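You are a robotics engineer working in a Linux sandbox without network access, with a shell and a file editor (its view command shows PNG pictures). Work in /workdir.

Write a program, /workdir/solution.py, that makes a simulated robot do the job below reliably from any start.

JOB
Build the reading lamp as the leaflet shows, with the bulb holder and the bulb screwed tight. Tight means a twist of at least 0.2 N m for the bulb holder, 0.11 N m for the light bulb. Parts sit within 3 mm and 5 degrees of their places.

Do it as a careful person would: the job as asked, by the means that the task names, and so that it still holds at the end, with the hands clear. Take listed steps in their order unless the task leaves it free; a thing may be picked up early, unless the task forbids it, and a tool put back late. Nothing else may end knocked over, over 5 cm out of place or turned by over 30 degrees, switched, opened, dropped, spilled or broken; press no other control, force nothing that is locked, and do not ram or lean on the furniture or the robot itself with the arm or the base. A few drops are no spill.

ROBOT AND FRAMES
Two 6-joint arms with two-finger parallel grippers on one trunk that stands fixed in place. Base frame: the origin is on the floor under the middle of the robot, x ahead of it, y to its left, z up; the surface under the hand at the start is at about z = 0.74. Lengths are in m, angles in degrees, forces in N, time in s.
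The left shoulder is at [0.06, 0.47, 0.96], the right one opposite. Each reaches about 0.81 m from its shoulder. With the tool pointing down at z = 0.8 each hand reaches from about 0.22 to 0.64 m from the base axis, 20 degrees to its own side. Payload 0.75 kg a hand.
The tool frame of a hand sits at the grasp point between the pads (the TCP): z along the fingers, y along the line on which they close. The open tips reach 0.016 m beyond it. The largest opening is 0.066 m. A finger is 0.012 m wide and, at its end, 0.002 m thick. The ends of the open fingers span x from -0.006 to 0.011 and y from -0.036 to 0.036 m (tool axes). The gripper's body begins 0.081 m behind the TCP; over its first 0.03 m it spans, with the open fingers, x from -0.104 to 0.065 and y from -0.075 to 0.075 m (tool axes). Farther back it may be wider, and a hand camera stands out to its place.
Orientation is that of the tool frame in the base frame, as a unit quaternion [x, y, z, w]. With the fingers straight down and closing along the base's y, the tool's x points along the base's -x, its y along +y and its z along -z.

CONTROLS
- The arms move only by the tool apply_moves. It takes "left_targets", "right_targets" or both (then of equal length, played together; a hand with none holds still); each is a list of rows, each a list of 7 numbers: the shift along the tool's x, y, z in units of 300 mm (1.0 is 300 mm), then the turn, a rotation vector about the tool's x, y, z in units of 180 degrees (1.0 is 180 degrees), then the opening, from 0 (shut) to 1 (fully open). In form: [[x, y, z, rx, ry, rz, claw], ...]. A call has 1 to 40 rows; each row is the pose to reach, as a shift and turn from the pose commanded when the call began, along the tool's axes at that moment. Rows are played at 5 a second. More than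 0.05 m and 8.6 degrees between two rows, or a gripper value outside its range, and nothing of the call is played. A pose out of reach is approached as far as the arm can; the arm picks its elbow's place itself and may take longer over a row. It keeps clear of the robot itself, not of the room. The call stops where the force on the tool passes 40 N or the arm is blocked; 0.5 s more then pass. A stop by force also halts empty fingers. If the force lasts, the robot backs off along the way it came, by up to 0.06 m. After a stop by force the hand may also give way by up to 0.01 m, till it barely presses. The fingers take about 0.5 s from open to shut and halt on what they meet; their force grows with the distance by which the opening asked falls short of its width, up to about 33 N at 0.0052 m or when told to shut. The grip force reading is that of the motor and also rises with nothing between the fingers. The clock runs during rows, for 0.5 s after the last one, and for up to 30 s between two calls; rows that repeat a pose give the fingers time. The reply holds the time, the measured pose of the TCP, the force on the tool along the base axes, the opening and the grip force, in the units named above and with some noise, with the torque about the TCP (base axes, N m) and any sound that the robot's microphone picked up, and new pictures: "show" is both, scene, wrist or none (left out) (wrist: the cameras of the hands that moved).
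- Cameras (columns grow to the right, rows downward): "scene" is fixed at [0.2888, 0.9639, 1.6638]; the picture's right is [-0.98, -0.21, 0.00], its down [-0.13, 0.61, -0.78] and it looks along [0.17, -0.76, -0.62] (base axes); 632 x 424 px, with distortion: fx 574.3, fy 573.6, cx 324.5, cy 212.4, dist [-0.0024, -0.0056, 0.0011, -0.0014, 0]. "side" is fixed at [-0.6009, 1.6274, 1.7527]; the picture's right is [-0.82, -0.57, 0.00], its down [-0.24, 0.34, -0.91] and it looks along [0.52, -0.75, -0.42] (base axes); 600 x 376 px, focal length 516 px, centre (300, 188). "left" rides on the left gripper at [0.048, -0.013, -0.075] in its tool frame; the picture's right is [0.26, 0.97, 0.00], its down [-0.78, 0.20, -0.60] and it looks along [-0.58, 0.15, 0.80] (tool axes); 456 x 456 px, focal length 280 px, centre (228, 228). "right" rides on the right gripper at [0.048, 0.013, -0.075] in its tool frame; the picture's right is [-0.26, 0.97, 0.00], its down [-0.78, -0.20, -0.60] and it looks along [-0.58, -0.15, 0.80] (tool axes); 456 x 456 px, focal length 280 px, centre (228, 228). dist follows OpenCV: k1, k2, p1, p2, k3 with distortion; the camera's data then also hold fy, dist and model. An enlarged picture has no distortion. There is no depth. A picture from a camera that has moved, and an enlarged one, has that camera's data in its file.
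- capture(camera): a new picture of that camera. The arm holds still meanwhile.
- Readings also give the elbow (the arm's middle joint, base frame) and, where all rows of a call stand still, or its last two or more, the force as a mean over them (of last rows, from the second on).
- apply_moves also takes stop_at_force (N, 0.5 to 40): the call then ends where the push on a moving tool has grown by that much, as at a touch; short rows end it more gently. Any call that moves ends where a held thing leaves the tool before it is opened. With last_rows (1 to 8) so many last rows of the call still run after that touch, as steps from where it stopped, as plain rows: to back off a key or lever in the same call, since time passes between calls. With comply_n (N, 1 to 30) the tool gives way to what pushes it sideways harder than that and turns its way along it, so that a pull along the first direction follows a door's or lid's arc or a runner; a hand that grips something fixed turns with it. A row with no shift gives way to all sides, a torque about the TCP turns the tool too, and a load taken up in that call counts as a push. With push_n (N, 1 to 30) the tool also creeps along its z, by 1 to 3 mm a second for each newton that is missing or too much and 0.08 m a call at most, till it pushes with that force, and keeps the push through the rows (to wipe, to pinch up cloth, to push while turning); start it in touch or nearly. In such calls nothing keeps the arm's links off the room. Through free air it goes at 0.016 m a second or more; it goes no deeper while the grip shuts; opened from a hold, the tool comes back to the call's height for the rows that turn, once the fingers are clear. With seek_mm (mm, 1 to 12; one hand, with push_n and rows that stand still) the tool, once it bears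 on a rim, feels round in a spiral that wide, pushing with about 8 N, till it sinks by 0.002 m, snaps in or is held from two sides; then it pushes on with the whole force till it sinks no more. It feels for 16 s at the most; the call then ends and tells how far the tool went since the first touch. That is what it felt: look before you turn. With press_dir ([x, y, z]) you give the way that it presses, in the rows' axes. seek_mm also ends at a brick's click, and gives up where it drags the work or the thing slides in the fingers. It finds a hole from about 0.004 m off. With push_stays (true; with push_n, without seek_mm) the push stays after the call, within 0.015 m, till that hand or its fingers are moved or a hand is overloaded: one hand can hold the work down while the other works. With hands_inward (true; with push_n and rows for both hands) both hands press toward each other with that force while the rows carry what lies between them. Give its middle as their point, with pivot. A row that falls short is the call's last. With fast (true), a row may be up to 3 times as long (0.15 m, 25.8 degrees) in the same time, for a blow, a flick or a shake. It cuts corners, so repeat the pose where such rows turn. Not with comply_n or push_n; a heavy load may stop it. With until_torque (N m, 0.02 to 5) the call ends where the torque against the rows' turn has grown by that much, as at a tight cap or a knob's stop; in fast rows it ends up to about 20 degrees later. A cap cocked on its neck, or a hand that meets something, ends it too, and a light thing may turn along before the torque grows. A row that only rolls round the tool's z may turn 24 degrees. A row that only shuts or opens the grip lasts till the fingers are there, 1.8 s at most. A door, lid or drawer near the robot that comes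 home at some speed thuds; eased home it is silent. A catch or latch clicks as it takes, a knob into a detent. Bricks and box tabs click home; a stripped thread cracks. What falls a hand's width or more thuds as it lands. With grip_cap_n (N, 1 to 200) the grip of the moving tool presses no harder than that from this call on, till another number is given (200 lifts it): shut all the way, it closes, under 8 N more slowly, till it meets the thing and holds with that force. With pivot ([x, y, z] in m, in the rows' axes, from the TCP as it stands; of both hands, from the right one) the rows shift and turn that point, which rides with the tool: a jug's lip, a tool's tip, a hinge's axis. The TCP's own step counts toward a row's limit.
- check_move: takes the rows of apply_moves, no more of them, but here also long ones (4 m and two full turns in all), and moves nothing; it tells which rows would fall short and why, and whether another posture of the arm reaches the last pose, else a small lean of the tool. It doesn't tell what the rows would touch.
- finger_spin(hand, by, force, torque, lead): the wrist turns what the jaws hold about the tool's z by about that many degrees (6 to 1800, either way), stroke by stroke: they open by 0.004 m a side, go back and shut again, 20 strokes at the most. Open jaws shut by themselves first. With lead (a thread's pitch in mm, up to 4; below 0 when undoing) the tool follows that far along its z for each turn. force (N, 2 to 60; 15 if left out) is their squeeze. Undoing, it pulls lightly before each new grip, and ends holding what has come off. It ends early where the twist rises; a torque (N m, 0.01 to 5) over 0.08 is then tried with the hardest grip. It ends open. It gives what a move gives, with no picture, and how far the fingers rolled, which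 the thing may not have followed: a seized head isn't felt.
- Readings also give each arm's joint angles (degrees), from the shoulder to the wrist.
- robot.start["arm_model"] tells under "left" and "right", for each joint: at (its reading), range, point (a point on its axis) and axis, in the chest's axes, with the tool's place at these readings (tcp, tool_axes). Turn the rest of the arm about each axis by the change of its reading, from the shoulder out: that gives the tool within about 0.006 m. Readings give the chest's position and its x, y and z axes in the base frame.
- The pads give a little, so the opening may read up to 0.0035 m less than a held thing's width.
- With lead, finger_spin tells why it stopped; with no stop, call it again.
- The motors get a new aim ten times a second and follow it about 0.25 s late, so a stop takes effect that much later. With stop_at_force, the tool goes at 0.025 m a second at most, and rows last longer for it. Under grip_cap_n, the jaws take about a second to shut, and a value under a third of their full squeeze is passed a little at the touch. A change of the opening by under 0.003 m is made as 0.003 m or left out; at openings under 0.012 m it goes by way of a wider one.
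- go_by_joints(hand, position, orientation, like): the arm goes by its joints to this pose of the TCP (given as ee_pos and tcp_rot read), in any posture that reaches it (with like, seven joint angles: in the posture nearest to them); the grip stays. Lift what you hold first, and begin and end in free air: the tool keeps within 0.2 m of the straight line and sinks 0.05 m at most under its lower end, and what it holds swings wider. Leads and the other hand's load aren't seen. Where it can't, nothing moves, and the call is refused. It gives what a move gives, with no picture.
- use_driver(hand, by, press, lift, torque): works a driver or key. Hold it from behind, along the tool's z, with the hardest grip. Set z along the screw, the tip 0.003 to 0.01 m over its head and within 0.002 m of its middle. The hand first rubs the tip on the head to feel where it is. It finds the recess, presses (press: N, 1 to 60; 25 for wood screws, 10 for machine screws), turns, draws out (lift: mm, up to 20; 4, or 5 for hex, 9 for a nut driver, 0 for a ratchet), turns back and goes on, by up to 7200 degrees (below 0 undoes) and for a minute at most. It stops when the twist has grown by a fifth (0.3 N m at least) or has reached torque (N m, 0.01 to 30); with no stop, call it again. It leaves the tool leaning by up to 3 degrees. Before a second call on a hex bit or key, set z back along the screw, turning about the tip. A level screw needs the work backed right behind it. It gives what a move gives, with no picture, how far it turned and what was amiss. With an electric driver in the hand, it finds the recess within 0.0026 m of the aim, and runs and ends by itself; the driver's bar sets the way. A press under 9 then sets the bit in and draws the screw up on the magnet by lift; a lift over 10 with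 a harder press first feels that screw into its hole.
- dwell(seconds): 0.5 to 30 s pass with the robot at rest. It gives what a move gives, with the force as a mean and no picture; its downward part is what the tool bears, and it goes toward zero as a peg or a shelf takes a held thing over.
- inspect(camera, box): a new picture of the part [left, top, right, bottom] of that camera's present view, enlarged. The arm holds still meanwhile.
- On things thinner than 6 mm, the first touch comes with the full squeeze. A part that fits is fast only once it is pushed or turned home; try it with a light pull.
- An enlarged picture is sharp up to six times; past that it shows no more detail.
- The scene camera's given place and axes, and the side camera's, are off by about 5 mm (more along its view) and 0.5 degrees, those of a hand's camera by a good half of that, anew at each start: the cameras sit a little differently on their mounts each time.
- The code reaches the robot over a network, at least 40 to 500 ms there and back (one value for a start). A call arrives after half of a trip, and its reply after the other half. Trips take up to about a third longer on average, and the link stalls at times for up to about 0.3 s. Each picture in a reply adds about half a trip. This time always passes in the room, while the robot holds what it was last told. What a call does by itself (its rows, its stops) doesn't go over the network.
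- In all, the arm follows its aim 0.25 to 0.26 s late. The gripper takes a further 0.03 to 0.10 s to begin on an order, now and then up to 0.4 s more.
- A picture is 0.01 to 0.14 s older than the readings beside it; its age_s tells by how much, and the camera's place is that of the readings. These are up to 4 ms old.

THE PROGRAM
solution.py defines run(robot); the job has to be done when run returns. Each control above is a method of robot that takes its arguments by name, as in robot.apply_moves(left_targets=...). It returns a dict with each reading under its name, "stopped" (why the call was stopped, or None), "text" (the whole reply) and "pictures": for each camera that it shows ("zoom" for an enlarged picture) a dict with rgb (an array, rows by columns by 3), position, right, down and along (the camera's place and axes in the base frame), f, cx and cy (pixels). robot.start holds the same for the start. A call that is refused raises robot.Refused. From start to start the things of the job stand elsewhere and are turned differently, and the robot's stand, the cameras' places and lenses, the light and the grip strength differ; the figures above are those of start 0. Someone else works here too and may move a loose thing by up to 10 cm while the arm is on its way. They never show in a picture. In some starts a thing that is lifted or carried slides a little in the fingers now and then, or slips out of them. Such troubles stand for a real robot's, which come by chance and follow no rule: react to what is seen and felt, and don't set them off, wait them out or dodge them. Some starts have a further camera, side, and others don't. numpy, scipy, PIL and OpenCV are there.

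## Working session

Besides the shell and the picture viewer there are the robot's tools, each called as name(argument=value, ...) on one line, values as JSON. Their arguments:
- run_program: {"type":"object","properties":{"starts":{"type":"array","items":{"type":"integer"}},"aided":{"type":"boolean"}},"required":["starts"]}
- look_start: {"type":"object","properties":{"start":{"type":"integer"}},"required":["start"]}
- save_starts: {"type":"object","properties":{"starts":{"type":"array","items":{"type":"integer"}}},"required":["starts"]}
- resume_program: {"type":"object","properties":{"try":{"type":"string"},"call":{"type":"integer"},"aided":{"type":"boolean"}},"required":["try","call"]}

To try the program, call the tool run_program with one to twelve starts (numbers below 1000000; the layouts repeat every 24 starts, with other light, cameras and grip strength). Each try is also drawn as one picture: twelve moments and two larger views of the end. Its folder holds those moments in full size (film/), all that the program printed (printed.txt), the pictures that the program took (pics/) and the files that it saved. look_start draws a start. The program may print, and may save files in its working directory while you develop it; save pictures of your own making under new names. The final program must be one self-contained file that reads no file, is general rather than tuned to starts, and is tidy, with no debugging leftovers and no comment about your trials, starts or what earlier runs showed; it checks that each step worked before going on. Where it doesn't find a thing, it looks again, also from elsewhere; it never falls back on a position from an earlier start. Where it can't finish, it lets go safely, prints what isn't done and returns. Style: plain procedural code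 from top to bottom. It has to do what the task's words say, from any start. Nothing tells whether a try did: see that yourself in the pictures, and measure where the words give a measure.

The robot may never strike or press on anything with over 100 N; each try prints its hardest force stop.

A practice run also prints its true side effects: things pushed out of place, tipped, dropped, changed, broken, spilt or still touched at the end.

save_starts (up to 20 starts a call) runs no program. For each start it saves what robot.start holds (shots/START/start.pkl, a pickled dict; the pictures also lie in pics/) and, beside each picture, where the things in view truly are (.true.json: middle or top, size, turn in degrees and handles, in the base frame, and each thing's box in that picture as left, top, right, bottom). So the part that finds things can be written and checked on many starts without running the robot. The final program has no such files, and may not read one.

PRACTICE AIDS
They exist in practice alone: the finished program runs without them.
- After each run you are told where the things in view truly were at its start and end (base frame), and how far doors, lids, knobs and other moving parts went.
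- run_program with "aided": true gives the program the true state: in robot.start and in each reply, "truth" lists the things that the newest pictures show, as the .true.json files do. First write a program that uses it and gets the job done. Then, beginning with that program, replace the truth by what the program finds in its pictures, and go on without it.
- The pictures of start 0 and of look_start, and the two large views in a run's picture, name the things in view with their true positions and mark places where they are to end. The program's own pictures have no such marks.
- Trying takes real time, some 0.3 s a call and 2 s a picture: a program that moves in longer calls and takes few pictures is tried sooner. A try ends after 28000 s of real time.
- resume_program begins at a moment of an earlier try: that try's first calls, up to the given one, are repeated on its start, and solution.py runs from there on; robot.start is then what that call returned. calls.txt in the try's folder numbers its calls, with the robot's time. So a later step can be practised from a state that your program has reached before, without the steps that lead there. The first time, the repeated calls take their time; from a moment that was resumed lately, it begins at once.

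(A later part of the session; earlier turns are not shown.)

```bash
cd /workdir; ls; wc -l src/*.py
```

```text
__pycache__
dev
final_v7.py
pics
runs
shots
solution.py
src
src_v1
src_v2
src_v3
src_v4
src_v5
src_v6
src_v7
src_v8
start0
   68 src/00_head.py
   86 src/10_kin.py
  148 src/20_motion.py
  223 src/30_vision.py
  171 src/35_search.py
   95 src/40_calib.py
  110 src/45_travel.py
  187 src/50_survey.py
  232 src/60_handling.py
  267 src/70_build.py
  154 src/90_run.py
 1741 total
```

```bash
cd /workdir; cat src/00_head.py src/10_kin.py src/20_motion.py
```

```text
"""Build the reading lamp of the leaflet.

The arms first calibrate themselves by looking at the parts from several postures. The right hand then
slides the foot to where both hands reach it from above. Part by part, a hand finds the part, picks it
up, measures how it lies in the fingers, and sets it on the lamp; holder and bulb are screwed tight.
"""
import math
from collections import Counter

import cv2
import numpy as np
from scipy.linalg import block_diag
from scipy.spatial import ConvexHull
from scipy.spatial.transform import Rotation

MM = 0.001
UP = np.array([0.0, 0.0, 1.0])
TABLE = 0.74
TRAY = TABLE + 6 * MM
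HANDS = ("left", "right")
FULL_OPEN = 0.066
ERRORS = 15  # of an arm: joint offsets (6), the camera's shift and turn (6), the gripper's shift (3)
KINDS = {"left": ["collar", "ball", "ring", "drum", "ring", "cone"], "right": ["dish", "holder", "bulb", "sleeve", "shade"]}

# The leaflet's order, and the height of each part's underside above the table (mm).
STEPS = [("collar", 30), ("ball", 42.1), ("ring", 78.3), ("drum", 88.4), ("ring", 112.6), ("cone", 122.8), ("dish", 151),
         ("holder", 155), ("bulb", 175.5), ("sleeve", 155), ("shade", 223)]

# Half sections (radius, height in mm) of the round parts, anticlockwise from the underside.
BORE = 5.5
SECTION = {
    "rod": [(0, 30), (5, 30), (5, 155), (4, 156), (4, 166), (3, 167), (0, 167)],
    "collar": [(BORE, 0), (26, 0), (26, 8), (21, 10), (14, 11.5), (BORE, 12)],
    "ball": [(BORE, 0)] + [(22 * math.cos(a), 18 + 22 * math.sin(a)) for a in np.linspace(-0.958, 0.958, 9)] + [(BORE, 36)],
    "ring": [(BORE, 0), (16, 0), (17, 1), (17, 9), (16, 10), (BORE, 10)],
    "drum": [(BORE, 0), (20.5, 0), (22, 1.5), (22, 22.5), (20.5, 24), (BORE, 24)],
    "cone": [(BORE, 0), (21, 0), (21, 11), (12, 28), (BORE, 28)],
    "dish": [(BORE, 0), (29.5, 0), (29.5, 14), (26.5, 14), (26.5, 4), (BORE, 4)],
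    "holder": [(0, 0), (12.6, 0), (13, 33), (12, 34), (8.3, 34), (7.3, 33), (7.3, 14), (0, 14)],
    "bulb": [(0, 0), (6.8, 0), (6.8, 14), (9, 14), (12.2, 25), (15.4, 34), (16, 41), (15, 48), (11, 55), (5.4, 58.8), (0, 59)],
    "sleeve": [(22, 0), (25, 0), (25, 96), (22, 96)],
    "shade": [(0, 0), (66, 0), (64.5, 2.5), (62.4, 7), (60.4, 10.5), (54.4, 15.8), (49.1, 20.5), (41.9, 24), (33, 27.3), (22, 29.3),
              (5, 31), (5, 39), (10, 40.7), (10, 54), (7, 57), (0, 57)],
    "slab": [(0, 0), (60, 0), (60, 30), (0, 30)],  # square, not round
}

# The tilt at which a part leans on a tray's rim, and those at which parts lie when they have fallen over (degrees).
LEANING = 20
FALLEN = {"ball": (50, 70, 90), "drum": (90,), "cone": (90, 118), "holder": (90,), "bulb": (78, 102), "sleeve": (90,)}

# A finger in the tool's axes (x, y behind the pad's tip, z in mm): its corners, and the edges that its camera sees.
FINGER = [(-1.3, 0, 16.4), (8.4, 0, 16.4), (-1.3, 1.9, 16.4), (8.4, 1.9, 16.4),
          (-26.4, 6.9, -53.6), (22.4, 6.9, -53.6), (-26.4, 33, -53.6), (22.4, 33, -53.6)]
FINGER_EDGES = [(0, 4, 0.03, 0.5), (0, 1, 0.15, 0.85), (3, 7, 0.03, 0.3)]  # corners, and the stretch between them

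# Materials, and their colours as ranges of log(red/green), log(green/blue) and log(green), less those of the table.
MATERIAL = {"collar": "brass", "ring": "brass", "dish": "brass", "ball": "cherry", "cone": "cherry", "drum": "pale",
            "rod": "steel", "slab": "pale", "sleeve": "pale", "bulb": "pale", "holder": "black", "shade": "green"}
COLOUR = {"brass": [[(-0.1, 0.35), (0.35, 1.6), (-1.8, 1)], [(-0.2, 0.2), (-0.2, 1), (0.58, 2)]],
          "cherry": [[(0.2, 0.7), (-0.1, 0.5), (-2.6, -0.6)]], "pale": [[(-0.05, 0.06), (-0.1, 0.1), (-1.2, 0.5)]],
          "steel": [[(-0.15, 0.02), (-0.25, 0.02), (-1.6, 0.5)]], "black": [[(-0.2, 0.05), (-0.3, 0.05), (-4, -1.4)]],
          "green": [[(-1, -0.3), (-0.05, 0.45), (-2.2, -0.3)]]}

# The work area, and the pillar and the wall beside it, each by its least and greatest x and y.
WORK_AREA = np.array([[0.17, -0.66], [0.8, 0.5]])
WALLS = np.array([[[0.62, 0.45], [2, 2]], [[-2, -2], [2, -0.72]]])

state = {}


# ---------------------------------------------------------------- kinematics

def unit(v):
    return np.asarray(v, float) / np.linalg.norm(v)


def turned(rotvec):
    return cv2.Rodrigues(np.asarray(rotvec, float))[0]


def turn_of(R):
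    return Rotation.from_matrix(R).as_rotvec()


def attitude(azimuth, tilt, roll=0.0):
    """Tool axes with the fingers leaning from straight down toward an azimuth (degrees)."""
    return Rotation.from_euler("ZYZ", [azimuth, 180 - tilt, roll], degrees=True).as_matrix()


def load_arm(start, hand):
    model, real = start["arm_model"][hand], [0, 1, 3, 4, 5, 6]
    chest = np.array(start["chest position"])
    tcp = np.array(model["tcp"]) + chest
    axes = Rotation.from_matrix(np.array(model["tool_axes"]).T).as_matrix()
    camera = start["pictures"][hand]
    return {
        "real": real, "at": np.radians(model["at"])[real], "range": np.radians(model["range"])[real],
        "axis": [unit(model["axis"][j]) for j in real], "point": np.array(model["point"])[real] + chest,
        "tcp": tcp, "axes": axes,
        "camera_at": axes.T @ (camera["position"] - tcp), "camera_axes": axes.T @ camera_axes(camera),
        "lens": (camera["rgb"].shape[0], camera["f"]), "tint": np.zeros(3, np.float32),
        "errors": np.zeros(ERRORS), "mount": (np.zeros(6), np.eye(6) * 1e5), "opening": 1.0, "command": None,
        "held": None, "taken_at": None, "moments": [],
    }


def camera_axes(picture):
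    return Rotation.from_matrix(np.array([picture["right"], picture["down"], picture["along"]]).T).as_matrix()


def chain(hand, q):
    """Tool position and axes, joint axes and joint points at the joint angles q."""
    arm = state[hand]
    R, shift, axes, points = np.eye(3), np.zeros(3), [], []
    for axis, point, angle in zip(arm["axis"], arm["point"], q - arm["at"]):
        axes.append(R @ axis)
        points.append(R @ point + shift)
        R = R @ turned(axis * angle)
        shift = points[-1] - R @ point
    return R @ arm["tcp"] + shift, R @ arm["axes"], np.array(axes), np.array(points)


def solve_joints(hand, p, R, q):
    """Joint angles near q that put the tool at p, R."""
    q = np.array(q, float)
    for _ in range(80):
        at, axes_now, axes, points = chain(hand, q)
        miss = np.r_[p - at, turn_of(R @ axes_now.T)]
        if np.abs(miss).max() < 1e-6:
            break
        J = np.vstack([np.cross(axes, at - points).T, axes.T])
        step = np.linalg.solve(J.T @ J + 1e-6 * np.eye(6), J.T @ miss)
        q += step * min(1.0, 0.3 / np.abs(step).max())
    return q


def true_tool(hand, q, errors=None):
    """Where the tool really is when the joints read q."""
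    errors = state[hand]["errors"] if errors is None else errors
    p, R = chain(hand, q + errors[:6])[:2]
    return p + R @ errors[12:], R


def true_joints(hand, p, R, q):
    """The joint readings near q at which the tool really is at p, R."""
    errors = state[hand]["errors"]
    return solve_joints(hand, p - R @ errors[12:], R, q + errors[:6]) - errors[:6]


def true_camera(hand, q, errors=None):
    arm = state[hand]
    errors = arm["errors"] if errors is None else errors
    p, R = true_tool(hand, q, errors)
    return p + R @ (arm["camera_at"] + errors[6:9]), R @ turned(errors[9:12]) @ arm["camera_axes"]


# ---------------------------------------------------------------- moving

class Trouble(Exception):
    """A step that cannot be finished as planned."""


# Half width of each joint's friction band (the shoulder's grows with its load), and the joints' stiffness (N m/rad).
FRICTION = np.radians([0.17, 1.2, 0.42, 0.15, 0.22, 0.2])
STIFFNESS = np.array([140, 190, 210, 30, 40, 14])


def call(name, **arguments):
    try:
        reply = getattr(state["robot"], name)(**arguments)
    except state["robot"].Refused as refusal:
        raise Trouble(f"the robot refused a move ({refusal})") from None
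    state["reading"].update({key: value for key, value in reply.items() if key != "pictures"})
    return reply


def joints(hand):
    """The joint angles as read, refined by the finer reading of the tool's pose."""
    reading = state["reading"]
    coarse = np.radians(reading[hand + "_joint angles"])[state[hand]["real"]]
    R = Rotation.from_quat(reading[hand + "_tcp_rot"]).as_matrix()
    return solve_joints(hand, np.array(reading[hand + "_ee_pos"]), R, coarse)


def tool(hand):
    return true_tool(hand, joints(hand))


def opening(hand):
    return state["reading"][hand + "_gripper_width"]


def bearing(hand, p):
    """The azimuth of p as seen from the hand's shoulder."""
    away = np.asarray(p) - state[hand]["point"][1]
    return math.degrees(math.atan2(away[1], away[0]))


def heading(azimuth):
    return np.array([math.cos(math.radians(azimuth)), math.sin(math.radians(azimuth)), 0])


def posture(hand, p, R):
    """Joint readings that put the tool at p, R with the elbow up, or None if that is out of easy reach."""
    arm = state[hand]
    wrist = p - 0.2 * R[:, 2]
    if np.linalg.norm(wrist - arm["point"][1]) > 0.594:
        return None
    for pitch in (70, -30):
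        q = np.radians([bearing(hand, wrist) * arm["axis"][0][2], 20, 85, 0, pitch, 0])
        _, R0, axes, _ = chain(hand, q)
        q[5] = turn_of(R @ R0.T) @ axes[5]
        q = (true_joints(hand, p, R, q) + np.pi) % (2 * np.pi) - np.pi
        inside = (q > arm["range"][:, 0] + 0.07).all() and (q < arm["range"][:, 1] - 0.07).all()
        if inside and abs(q[3]) < np.radians(100) and np.linalg.norm(true_tool(hand, q)[0] - p) < MM:
            return q
    return None


def sag_and_friction(hand, q):
    """What to add to the command against gravity, and against friction in the way of motion."""
    p, R, axes, points = chain(hand, q)
    weights = [((points[1] + points[2]) / 2, 7.8), ((points[2] + points[4]) / 2, 7.8), (p - 0.13 * R[:, 2], 8.8)]
    shoulder, elbow = (sum(np.cross(at - points[j], -weight * UP) @ axes[j] for at, weight in weights[j - 1:]) for j in (1, 2))
    return -np.radians([0, 0.19 * shoulder, 0.09 * elbow, 0, 0, 0]), FRICTION * [1, 0.45 + 0.07 * abs(shoulder), 1, 1, 1, 1]


def holding_at(hand, q, push=0.0):
    """The joint command that keeps the arm at q, pressing down with a force (N)."""
    p, _, axes, points = chain(hand, q)
    return q + sag_and_friction(hand, q)[0] - np.cross(axes, p - points) @ UP * push / STIFFNESS


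def heed(hand, reply):
    """After a stop, or where a move falls short, the robot holds the hand where it is."""
    if reply["stopped"] or "out of reach" in reply["text"]:
        state[hand]["command"] = chain(hand, holding_at(hand, joints(hand)))[:2]
        raise Trouble(f"the {hand} arm {reply['stopped'] or 'fell short'}")


def play(hand, commands):
    """Send joint commands as rows, and keep track of the commanded pose."""
    arm = state[hand]
    for first in range(0, len(commands), 40):
        p0, R0 = arm["command"]
        poses = [chain(hand, q)[:2] for q in commands[first:first + 40]]
        rows = [np.r_[R0.T @ (p - p0) / 0.3, turn_of(R0.T @ R) / np.pi, arm["opening"]].tolist() for p, R in poses]
        reply = call("apply_moves", **{hand + "_targets": rows})
        arm["command"] = poses[-1]
        heed(hand, reply)


def swing_to(hand, q):
    """Go through free air by the joints; this also makes the commanded pose known exactly."""
    p, R = chain(hand, holding_at(hand, q))[:2]
    reply = call("go_by_joints", hand=hand, position=p.tolist(), orientation=Rotation.from_matrix(R).as_quat().tolist(),
                 like=np.insert(np.degrees(q), 2, 0).tolist())
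    state[hand]["command"] = p, R
    heed(hand, reply)


def glide(hand, p, R=None, step=0.012):
    """Go along a straight line, leading each moving joint by its friction and easing off at the end."""
    path = [joints(hand)]
    p0, R0 = true_tool(hand, path[0])
    turn = np.zeros(3) if R is None else turn_of(R @ R0.T)
    count = math.ceil(1.57 * max(np.linalg.norm(p - p0) / step, np.degrees(np.linalg.norm(turn)) / 4.5)) + 1
    for share in 0.5 - 0.5 * np.cos(np.pi * np.arange(1, count + 1) / count):
        path.append(true_joints(hand, p0 + (p - p0) * share, turned(turn * share) @ R0, path[-1]))
    commands = []
    for i in range(1, count + 1):
        sag, friction = sag_and_friction(hand, path[i])
        way = np.clip((path[min(count, i + 2)] - path[max(0, i - 3)]) / np.radians(0.06), -1, 1)
        commands.append(path[i] + sag + friction * way)
    play(hand, commands + commands[-1:] * 2 + [path[-1] + sag])


def settle(hand, p, R, across=0.5 * MM, along=1.2 * MM, tries=6):
    """Glide to p, R until the hand is there within the given distances, sideways and in height."""
    for _ in range(tries):
        miss = tool(hand)[0] - p
        if math.hypot(miss[0], miss[1]) < across and abs(miss[2]) < along and np.linalg.norm(turn_of(R @ tool(hand)[1].T)) < 0.02:
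            return
        glide(hand, p, R)


def turn_about(hand, q, pivot, axis, degrees, lead=0.0, push=0.0):
    """Turn the hand from q about a line, going along it by the lead for each turn; gives the new q."""
    p, R = true_tool(hand, q)
    commands = []
    for share in np.linspace(0, degrees / 360, math.ceil(abs(degrees) / 8) + 1):
        turn = turned(axis * share * 2 * np.pi)
        q = true_joints(hand, pivot + turn @ (p - pivot) + axis * lead * share, turn @ R, q)
        commands.append(holding_at(hand, q, push))
    play(hand, commands)
    return q


def set_opening(hand, width, force=200):
    arm = state[hand]
    arm["opening"] = float(np.clip(width / FULL_OPEN, 0, 1))
    heed(hand, call("apply_moves", grip_cap_n=force, **{hand + "_targets": [[0, 0, 0, 0, 0, 0, arm["opening"]]] * 3}))
```

```bash
cd /workdir; cat src/30_vision.py src/35_search.py
```

```text
# ---------------------------------------------------------------- outlines in pictures

def make_view(hand, picture, reading):
    """A hand camera's picture together with the joint angles and the opening at which it was taken."""
    arm = state[hand]
    R = camera_axes(picture) @ arm["camera_axes"].T
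    guess = np.radians(reading[hand + "_joint angles"])[arm["real"]]
    view = {"hand": hand, "q": solve_joints(hand, picture["position"] - R @ arm["camera_at"], R, guess),
            "opening": reading[hand + "_gripper_width"], "f": picture["f"],
            "centre": np.array([picture["cx"], picture["cy"]]) - 0.5,
            "image": cv2.GaussianBlur(np.asarray(picture["rgb"], np.float32), (0, 0), 0.8)}
    return placed_view(view)


def placed_view(view):
    view["eye"], view["axes"] = true_camera(view["hand"], view["q"])
    view["tool"] = true_tool(view["hand"], view["q"])
    view["fingers"] = [ConvexHull(finger_corners(side, view["opening"], 1.2 * MM)).equations for side in (1, -1)]
    return view


def project(view, points):
    local = (points - view["eye"]) @ view["axes"]
    return view["centre"] + view["f"] * local[..., :2] / np.maximum(local[..., 2:], 1e-3)


def sample(image, pixels):
    flat = pixels.reshape(-1, pixels.shape[-2], 2).astype(np.float32)
    values = cv2.remap(image, flat[..., 0], flat[..., 1], cv2.INTER_LINEAR, borderMode=cv2.BORDER_REPLICATE)
    return values.reshape(pixels.shape[:-1] + image.shape[2:])


def in_frame(view, pixels, margin=3):
    rows, columns = view["image"].shape[:2]
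    return (pixels > margin).all(-1) & (pixels < [columns - 1 - margin, rows - 1 - margin]).all(-1)


def thing(kind, p, R=None):
    """A part with the middle of its underside at p."""
    return {"kind": kind, "p": np.array(p, float), "R": np.eye(3) if R is None else R}


def without(parts, part):
    return [other for other in parts if other is not part]


def section(kind):
    return np.array(SECTION[kind], float) * MM


def radius(kind):
    return section(kind)[:, 0].max()


def height(kind):
    return section(kind)[:, 1].max()


def round_outline(kind, eye, spacing):
    """Points and tangents (in the part's axes) of the silhouette and the sharp rims seen from the eye."""
    corners = section(kind)
    sides = np.roll(corners, -1, 0) - corners
    normals = np.c_[sides[:, 1], -sides[:, 0]] / np.linalg.norm(sides, axis=1)[:, None]
    away, toward = math.hypot(eye[0], eye[1]) + 1e-9, math.atan2(eye[1], eye[0])
    points, tangents = [], []
    for i, (r, z) in enumerate(corners):
        before, after = normals[i - 1], normals[i]
        if r > 0:
            angle = np.linspace(0, 2 * np.pi, max(16, int(2 * np.pi * r / spacing)), endpoint=False)
            faces = [n[0] * (away * np.cos(angle) - r) + n[1] * (eye[2] - z) > 0 for n in (before, after)]
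            convex = before[0] * after[1] - before[1] * after[0] > 0
            seen = ((faces[0] != faces[1]) & convex) | (faces[0] & faces[1] & (before @ after < 0.75))
            c, s = np.cos(angle[seen] + toward), np.sin(angle[seen] + toward)
            points.append(np.c_[r * c, r * s, np.full(len(c), z)])
            tangents.append(np.c_[-s, c, 0 * c])
        grazing = (r * after[0] - after[1] * (eye[2] - z)) / (after[0] * away) if after[0] > 0.05 else 2
        if abs(grazing) < 1:
            count = int(np.linalg.norm(sides[i]) / spacing + 0.7)
            line = corners[i] + (np.arange(count)[:, None] + 0.5) / max(count, 1) * sides[i]
            for angle in (toward + math.acos(grazing), toward - math.acos(grazing)):
                c, s = math.cos(angle), math.sin(angle)
                points.append(np.c_[line[:, 0] * c, line[:, 0] * s, line[:, 1]])
                tangents.append(np.tile(unit([sides[i][0] * c, sides[i][0] * s, sides[i][1]]), (count, 1)))
    return np.vstack(points), np.vstack(tangents)


def slab_outline(eye, spacing):
    half, top = radius("slab"), height("slab")
    steps = np.arange(-half + spacing, half - spacing / 2, spacing)[:, None]
    points, tangents = [], []
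    for out in np.array([[1, 0, 0], [0, 1, 0], [-1, 0, 0], [0, -1, 0]], float):
        along = np.cross(UP, out)
        for z in (top, 0) if eye @ out > half else (top,):
            points.append(out * half + UP * z + steps * along)
            tangents.append(np.tile(along, (len(steps), 1)))
    return np.vstack(points), np.vstack(tangents)


def hidden_by_part(part, points, eye):
    """Which of the points the part hides from the eye."""
    kind = part["kind"]
    if kind not in state["solids"]:
        solid = np.zeros((900, 460), np.uint8)
        cv2.fillPoly(solid, [np.round(section(kind) / MM * 5 * 16).astype(np.int32) + [0, 16 * 5]], 1, shift=4)
        state["solids"][kind] = cv2.erode(solid, np.ones((3, 3), np.uint8)) > 0
    start = (points - part["p"]) @ part["R"]
    ray = (eye - points) @ part["R"]
    ray /= np.linalg.norm(ray, axis=1)[:, None]
    wide = section(kind)[:, 0].max()
    flat = np.maximum((ray[:, :2] ** 2).sum(1), 1e-6)
    nearest = -(start[:, :2] * ray[:, :2]).sum(1) / flat
    half = wide / np.sqrt(flat)
    near, far = np.maximum(nearest - half, 0.8 * MM), np.clip(nearest + half, 0.8 * MM, 0.4)
    close = np.linalg.norm(start[:, :2] + nearest[:, None] * ray[:, :2], axis=1) < wide
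    steps = near[close, None] + np.maximum(far - near, 0)[close, None] * np.linspace(0, 1, 60)
    local = start[close, None] + steps[..., None] * ray[close, None]
    row = np.clip(local[..., 2] / MM * 5 + 5.5, 0, 899).astype(int)
    column = np.clip(np.hypot(local[..., 0], local[..., 1]) / MM * 5 + 0.5, 0, 459).astype(int)
    close[close] = state["solids"][kind][row, column].any(1)
    return close


def finger_corners(side, width, grow=0.0):
    corners = np.array(FINGER, float) * MM
    corners += grow * np.sign(corners - corners[:4].mean(0) + [0, 0, 1 * MM])
    return (corners + [0, width / 2, 0]) * [1, side, 1]


def hidden_by_fingers(view, points):
    hidden = np.zeros(len(points), bool)
    p, R = view["tool"]
    eye, local = (view["eye"] - p) @ R, (points - p) @ R
    for planes in view["fingers"]:
        a = planes[:, :3] @ eye + planes[:, 3]
        b = local @ planes[:, :3].T + planes[:, 3]
        cross = a / np.where(np.abs(a - b) < 1e-12, 1e-12, a - b)
        hidden |= np.where(b < a, cross, 0).max(1) < np.where(b > a, cross, 1).min(1)
    return hidden


def outline(parts, view, others=(), spacing=None):
    """The visible outline of the parts: points in the base frame, their pixels and the normals there."""
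    points, tangents = [], []
    for part in parts:
        eye = (view["eye"] - part["p"]) @ part["R"]
        gap = spacing or max(0.6 * MM, radius(part["kind"]) / 25, 2 * np.linalg.norm(eye) / view["f"])
        local, along = slab_outline(eye, gap) if part["kind"] == "slab" else round_outline(part["kind"], eye, gap)
        points.append(part["p"] + local @ part["R"].T)
        tangents.append(along @ part["R"].T)
    points, tangents = np.vstack(points), np.vstack(tangents)
    for part in list(parts) + list(others):
        keep = ~hidden_by_part(part, points, view["eye"])
        points, tangents = points[keep], tangents[keep]
    pixels = project(view, points)
    along = project(view, points + 1e-4 * tangents) - pixels
    normals = along[:, ::-1] * [1, -1] / (np.linalg.norm(along, axis=1)[:, None] + 1e-12)
    visible = in_frame(view, pixels) & ~hidden_by_fingers(view, points)
    return points, pixels, normals, visible


def find_edges(view, pixels, normals, reach):
    """For each outline point, how far along its normal the best edge lies, and how clear it is (0 to 1)."""
    step = max(0.5, reach / 16)
    offsets = np.arange(-round(reach / step) - 2, round(reach / step) + 3) * step
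    line = pixels[:, None] + offsets[None, :, None] * normals[:, None]
    across = normals[:, None, ::-1] * [1, -1]
    colours = sum(sample(view["image"], line + k * across) for k in (-1.2, 0, 1.2)) / 3
    slope = (colours[:, 2:] - colours[:, :-2]) / (2 * step) / (colours.mean(1, keepdims=True) + 25)
    strength = np.linalg.norm(slope, axis=2)
    middle, offsets = strength[:, 1:-1], offsets[2:-2]
    peak = (middle >= strength[:, :-2]) & (middle > strength[:, 2:])
    clear = middle ** 2 / (middle ** 2 + 0.04 ** 2)
    best = (peak * clear * middle ** 0.25 * np.exp(-(offsets / reach) ** 2)).argmax(1)
    rows = np.arange(len(pixels))
    a, b, c = (strength[rows, best + k] for k in (0, 1, 2))
    fine = np.clip((a - c) / np.minimum(2 * (a - 2 * b + c), -1e-9), -0.5, 0.5)
    return offsets[best] + fine * step, clear[rows, best] * peak[rows, best]


def moved(part, pivot, shift, rotvec):
    R = turned(rotvec)
    return thing(part["kind"], pivot + shift + R @ (part["p"] - pivot), R @ part["R"])


def middle_of(part):
    return part["p"] + part["R"][:, 2] * (section(part["kind"])[0, 1] + height(part["kind"])) / 2


def fit_outline(parts, views, spread, reaches, others=()):
    """Shift and turn the parts as one body till their outline lies on the edges in the views.

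    spread: how far the body may be off (3 shifts, 3 turns); reaches: how far edges are sought (m), pass
    by pass. Gives the moved parts and the share of the outline that found an edge.
    """
    pivot, total, share = middle_of(parts[0]), np.zeros(6), 0.0
    for reach in reaches:
        J, miss, clear, scale = [], [], [], []
        for view in views:
            points, pixels, normals, visible = outline(parts, view, others)
            if visible.sum() < 8:
                continue
            points, pixels, normals = points[visible], pixels[visible], normals[visible]
            per_m = view["f"] / np.median((points - view["eye"]) @ view["axes"][:, 2])
            span = max(reach * per_m, 1.5)
            offset, weight = find_edges(view, pixels, normals, span)
            pull = np.stack([((project(view, points + 1e-5 * e) - pixels) * normals).sum(1) for e in np.eye(3)], 1) / 1e-5
            J.append(np.c_[pull, np.cross(points - pivot, pull)])
            miss.append(offset)
            clear.append(weight)
            scale.append(np.full(len(offset), max(span / 4, 0.5)))
        if not J:
            return parts, 0.0
        J, miss, clear, scale = np.vstack(J), np.concatenate(miss), np.concatenate(clear), np.concatenate(scale)
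        step = np.zeros(6)
        for soft in (4, 2, 1, 1, 1):
            w = clear / (1 + ((miss - J @ step) / (soft * scale)) ** 2) ** 2 / (2 * scale) ** 2
            step = np.linalg.solve((J.T * w) @ J + np.diag(1 / np.square(spread)), (J.T * w) @ miss - total / np.square(spread))
        share = float(np.mean(clear * (np.abs(miss - J @ step) < 1.6 * scale)))
        parts = [moved(part, pivot, step[:3], step[3:]) for part in parts]
        pivot, total = pivot + step[:3], total + step
    return parts, share


# ---------------------------------------------------------------- taking pictures and searching them

def look(hand):
    reply = call("capture", camera=hand)
    return make_view(hand, reply["pictures"][hand], state["reading"])


def look_closely(hand, points):
    """An enlarged picture that takes in the points."""
    size, f = state[hand]["lens"]
    eye, axes = true_camera(hand, joints(hand))
    pixels = project({"eye": eye, "axes": axes, "f": f, "centre": np.full(2, size / 2)}, np.asarray(points))
    low, high = np.clip(pixels.min(0), 0, size), np.clip(pixels.max(0), 0, size)
    half = np.clip((high - low).max() / 2 + 4, size / 10, size / 2)
    middle = np.clip((low + high) / 2, half, size - half)
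    reply = call("inspect", camera=hand, box=[int(round(x)) for x in np.r_[middle - half, middle + half]])
    return make_view(hand, reply["pictures"]["zoom"], state["reading"])


def around(part, margin):
    """Points on a cylinder that encloses the part with a margin."""
    r, angle = radius(part["kind"]) + margin, np.linspace(0, 2 * np.pi, 12, endpoint=False)
    local = [[r * math.cos(a), r * math.sin(a), z] for a in angle for z in (-margin / 2, height(part["kind"]) + margin / 2)]
    return part["p"] + np.array(local) @ part["R"].T


def edge_field(view, shrink):
    """Strength and doubled direction of the edges, other than the fingers', in the picture shrunk by a factor."""
    cache = view.setdefault("fields", {})
    if shrink not in cache:
        image = cv2.GaussianBlur(view["image"], (0, 0), 0.5 * shrink)
        level = cv2.GaussianBlur(image, (0, 0), 2 * shrink) + 25
        gx, gy = (cv2.Sobel(image, cv2.CV_32F, *way) * (shrink / 8) / level for way in ((1, 0), (0, 1)))
        power = (gx * gx + gy * gy).sum(2) + 0.05 ** 2
        field = np.dstack([(gx * gx - gy * gy).sum(2) / power, 2 * (gx * gy).sum(2) / power])
        for side in (1, -1):
            corners = view["tool"][0] + finger_corners(side, view["opening"], 1.2 * MM) @ view["tool"][1].T
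            cv2.fillConvexPoly(field, cv2.convexHull(project(view, corners).astype(np.int32)), 0)
        cache[shrink] = cv2.GaussianBlur(field, (0, 0), 0.6 * shrink)
    return cache[shrink]


def hues(image):
    r, g, b = np.moveaxis(np.log(image + 3), -1, 0)
    return np.stack([r - g, g - b, g], -1)


def measure_tint(views):
    """The colour of the table in these pictures: the median of their brighter pixels."""
    pixels = hues(np.concatenate([view["image"][::8, ::8].reshape(-1, 3) for view in views]))
    return np.median(pixels[pixels[:, 2] > np.percentile(pixels[:, 2], 60)], 0)


def colour_field(view, kind):
    """How well each pixel's colour suits the part's material (0 to 1)."""
    cache = view.setdefault("fields", {})
    material = MATERIAL[kind]
    if material not in cache:
        values = hues(view["image"]) - state[view["hand"]]["tint"]
        boxes = np.array(COLOUR[material], np.float32)
        beyond = [np.maximum(np.maximum(box[:, 0] - values, values - box[:, 1]), 0) for box in boxes]
        cache[material] = np.max([1 / (1 + ((gap / np.float32([0.04, 0.07, 0.12])) ** 2).sum(2)) for gap in beyond], 0)
    return cache[material]


def match(view, part, shifts, others=()):
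    """How well the part, moved by each of the shifts, matches the picture's edges and colours, and how much of it shows."""
    kind = part["kind"]
    depth = (middle_of(part) - view["eye"]) @ view["axes"][:, 2]
    if depth < 0.04 or not in_frame(view, project(view, middle_of(part)), -30):
        return np.zeros(len(shifts)), 0.0
    spacing = max(radius(kind) / 7, 2 * MM)
    others = [other for other in others if np.linalg.norm((other["p"] - part["p"])[:2]) < 0.15]
    points, pixels, normals, visible = outline([part], view, others, spacing)
    shown = visible.sum() / len(outline([part], view, (), spacing)[0] if others else points)
    if shown < 0.4:
        return np.zeros(len(shifts)), 0.0
    rim = ConvexHull(pixels).vertices
    low, high = points[rim].min(0), points[rim].max(0)
    middle = (low + high) / 2 if kind != "rod" else points[rim] * UP + part["p"] * (1 - UP)
    inside = np.vstack([(middle + (points[rim] - middle) * share)[visible[rim]] for share in (0.45, 0.8)])
    outside = (middle + (points[rim] - middle) * 1.3)[visible[rim]]
    if len(outside) < 3:
        return np.zeros(len(shifts)), 0.0
    field = edge_field(view, max(1, round(min(radius(kind), 30 * MM) * view["f"] / depth / 13)))
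    doubled = np.c_[normals[:, 0] ** 2 - normals[:, 1] ** 2, 2 * normals[:, 0] * normals[:, 1]][visible]
    pixels = project(view, points[visible] + shifts[:, None])
    score = np.maximum(((sample(field, pixels) * doubled).sum(2) * in_frame(view, pixels)).mean(1), 0)
    score *= 0.15 + 0.85 * sample(colour_field(view, kind), project(view, inside + shifts[:, None])).mean(1)
    if MATERIAL[kind] in ("brass", "cherry", "green"):
        score *= 1 - 0.8 * sample(colour_field(view, kind), project(view, outside + shifts[:, None])).mean(1)
    return score, shown


def best_match(views, body, half, others=()):
    """The best place for a body of parts within a square of this half width, and its mean score in the views."""
    pitch = min(max(radius(body[0]["kind"]) / 12, 1.8 * MM), 3 * MM)
    line = np.linspace(-half, half, 2 * math.ceil(half / pitch) + 1)
    shifts = np.stack(np.meshgrid(line, line, [0.0]), -1).reshape(-1, 3)
    matches = [match(view, part, shifts, without([*body, *others], part)) for view in views for part in body]
    scores = sum(score * shown for score, shown in matches) / max(sum(shown for _, shown in matches), 0.3 + 0.4 * len(matches))
    return float(scores.max()), [thing(part["kind"], part["p"] + shifts[scores.argmax()], part["R"]) for part in body]


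def tiles_around(centre, within):
    """Middles and half width of squares that cover the work area within a distance of the centre."""
    tile = 0.05
    count = math.ceil(within / tile - 0.5)
    steps = [np.array([dx, dy, 0]) * tile for dx in range(-count, count + 1) for dy in range(-count, count + 1)]
    places = [centre + step for step in steps if np.linalg.norm(step) < within + tile * 0.71]
    return [p for p in places if (WORK_AREA[0] < p[:2]).all() and (p[:2] < WORK_AREA[1]).all()], min(tile / 2, within)


def search(views, kind, centre, within, others=(), count=1, fallen=False):
    """The best places for a part within a distance of the centre, upright or also fallen over: a list of (score, part)."""
    places, half = tiles_around(centre, within)
    poses = [pose for p in places for pose in (resting_poses(kind, p)[::2] if fallen else [thing(kind, p)])]
    best = []
    for score, (part,) in sorted((best_match(views, [pose], half, others) for pose in poses), key=lambda entry: -entry[0]):
        if len(best) < count and score > 0 and not any(overlap(part, other) for other in [*others, *(entry[1] for entry in best)]):
            best.append((score, part))
    return best


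def search_foot(view, centre, within):
    """The best place and turn for the foot with the lowest of the parts on it."""
    places, half = tiles_around(centre, within)
    matches = (best_match([view], [thing(kind, p + UP * seat, turned(UP * yaw)) for kind, seat in state["built"][:5]], half)
               for p in places for yaw in np.radians(np.arange(0, 90, 7.5)))
    return max(matches, key=lambda entry: entry[0])[1][0]


def overlap(part, other):
    return np.linalg.norm((middle_of(part) - middle_of(other))[:2]) < 0.75 * (radius(part["kind"]) + radius(other["kind"]))


def resting(kind):
    """The height of a part's underside as it is laid out."""
    return TABLE if kind in ("rod", "slab") else TRAY + 4 * MM if kind == "bulb" else TRAY


def resting_poses(kind, p):
    """The ways in which a part may have come to rest over p: upright, or leaning or fallen over toward any side."""
    poses = [thing(kind, np.r_[p[:2], resting(kind)])]
    for tilt in (LEANING, *FALLEN.get(kind, ())):
        for azimuth in range(0, 360, 20):
            part = thing(kind, np.zeros(3), Rotation.from_euler("ZY", [azimuth, tilt], degrees=True).as_matrix())
            lowest = (section(kind) @ part["R"][2, [0, 2]]).min()
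            poses.append(thing(kind, np.r_[p[:2] - middle_of(part)[:2], TRAY - 2 * MM - lowest], part["R"]))
    return poses


def upright(part):
    return part["R"][2, 2] > 0.999


def lying(part):
    return part["R"][2, 2] < 0.8


def identify(views, kinds, centre, within, known=()):
    """Find the parts of these kinds, the clearest first, and no two in one place."""
    candidates = [entry for kind in sorted(set(kinds)) for entry in search(views, kind, np.r_[centre[:2], resting(kind)], within, known, 4)]
    parts = []
    for score, part in sorted(candidates, key=lambda entry: -entry[0]):
        wanted = [other["kind"] for other in parts].count(part["kind"]) < kinds.count(part["kind"])
        if score > 0.3 and wanted and not any(overlap(part, other) for other in parts):
            parts.append(part)
    return parts
```

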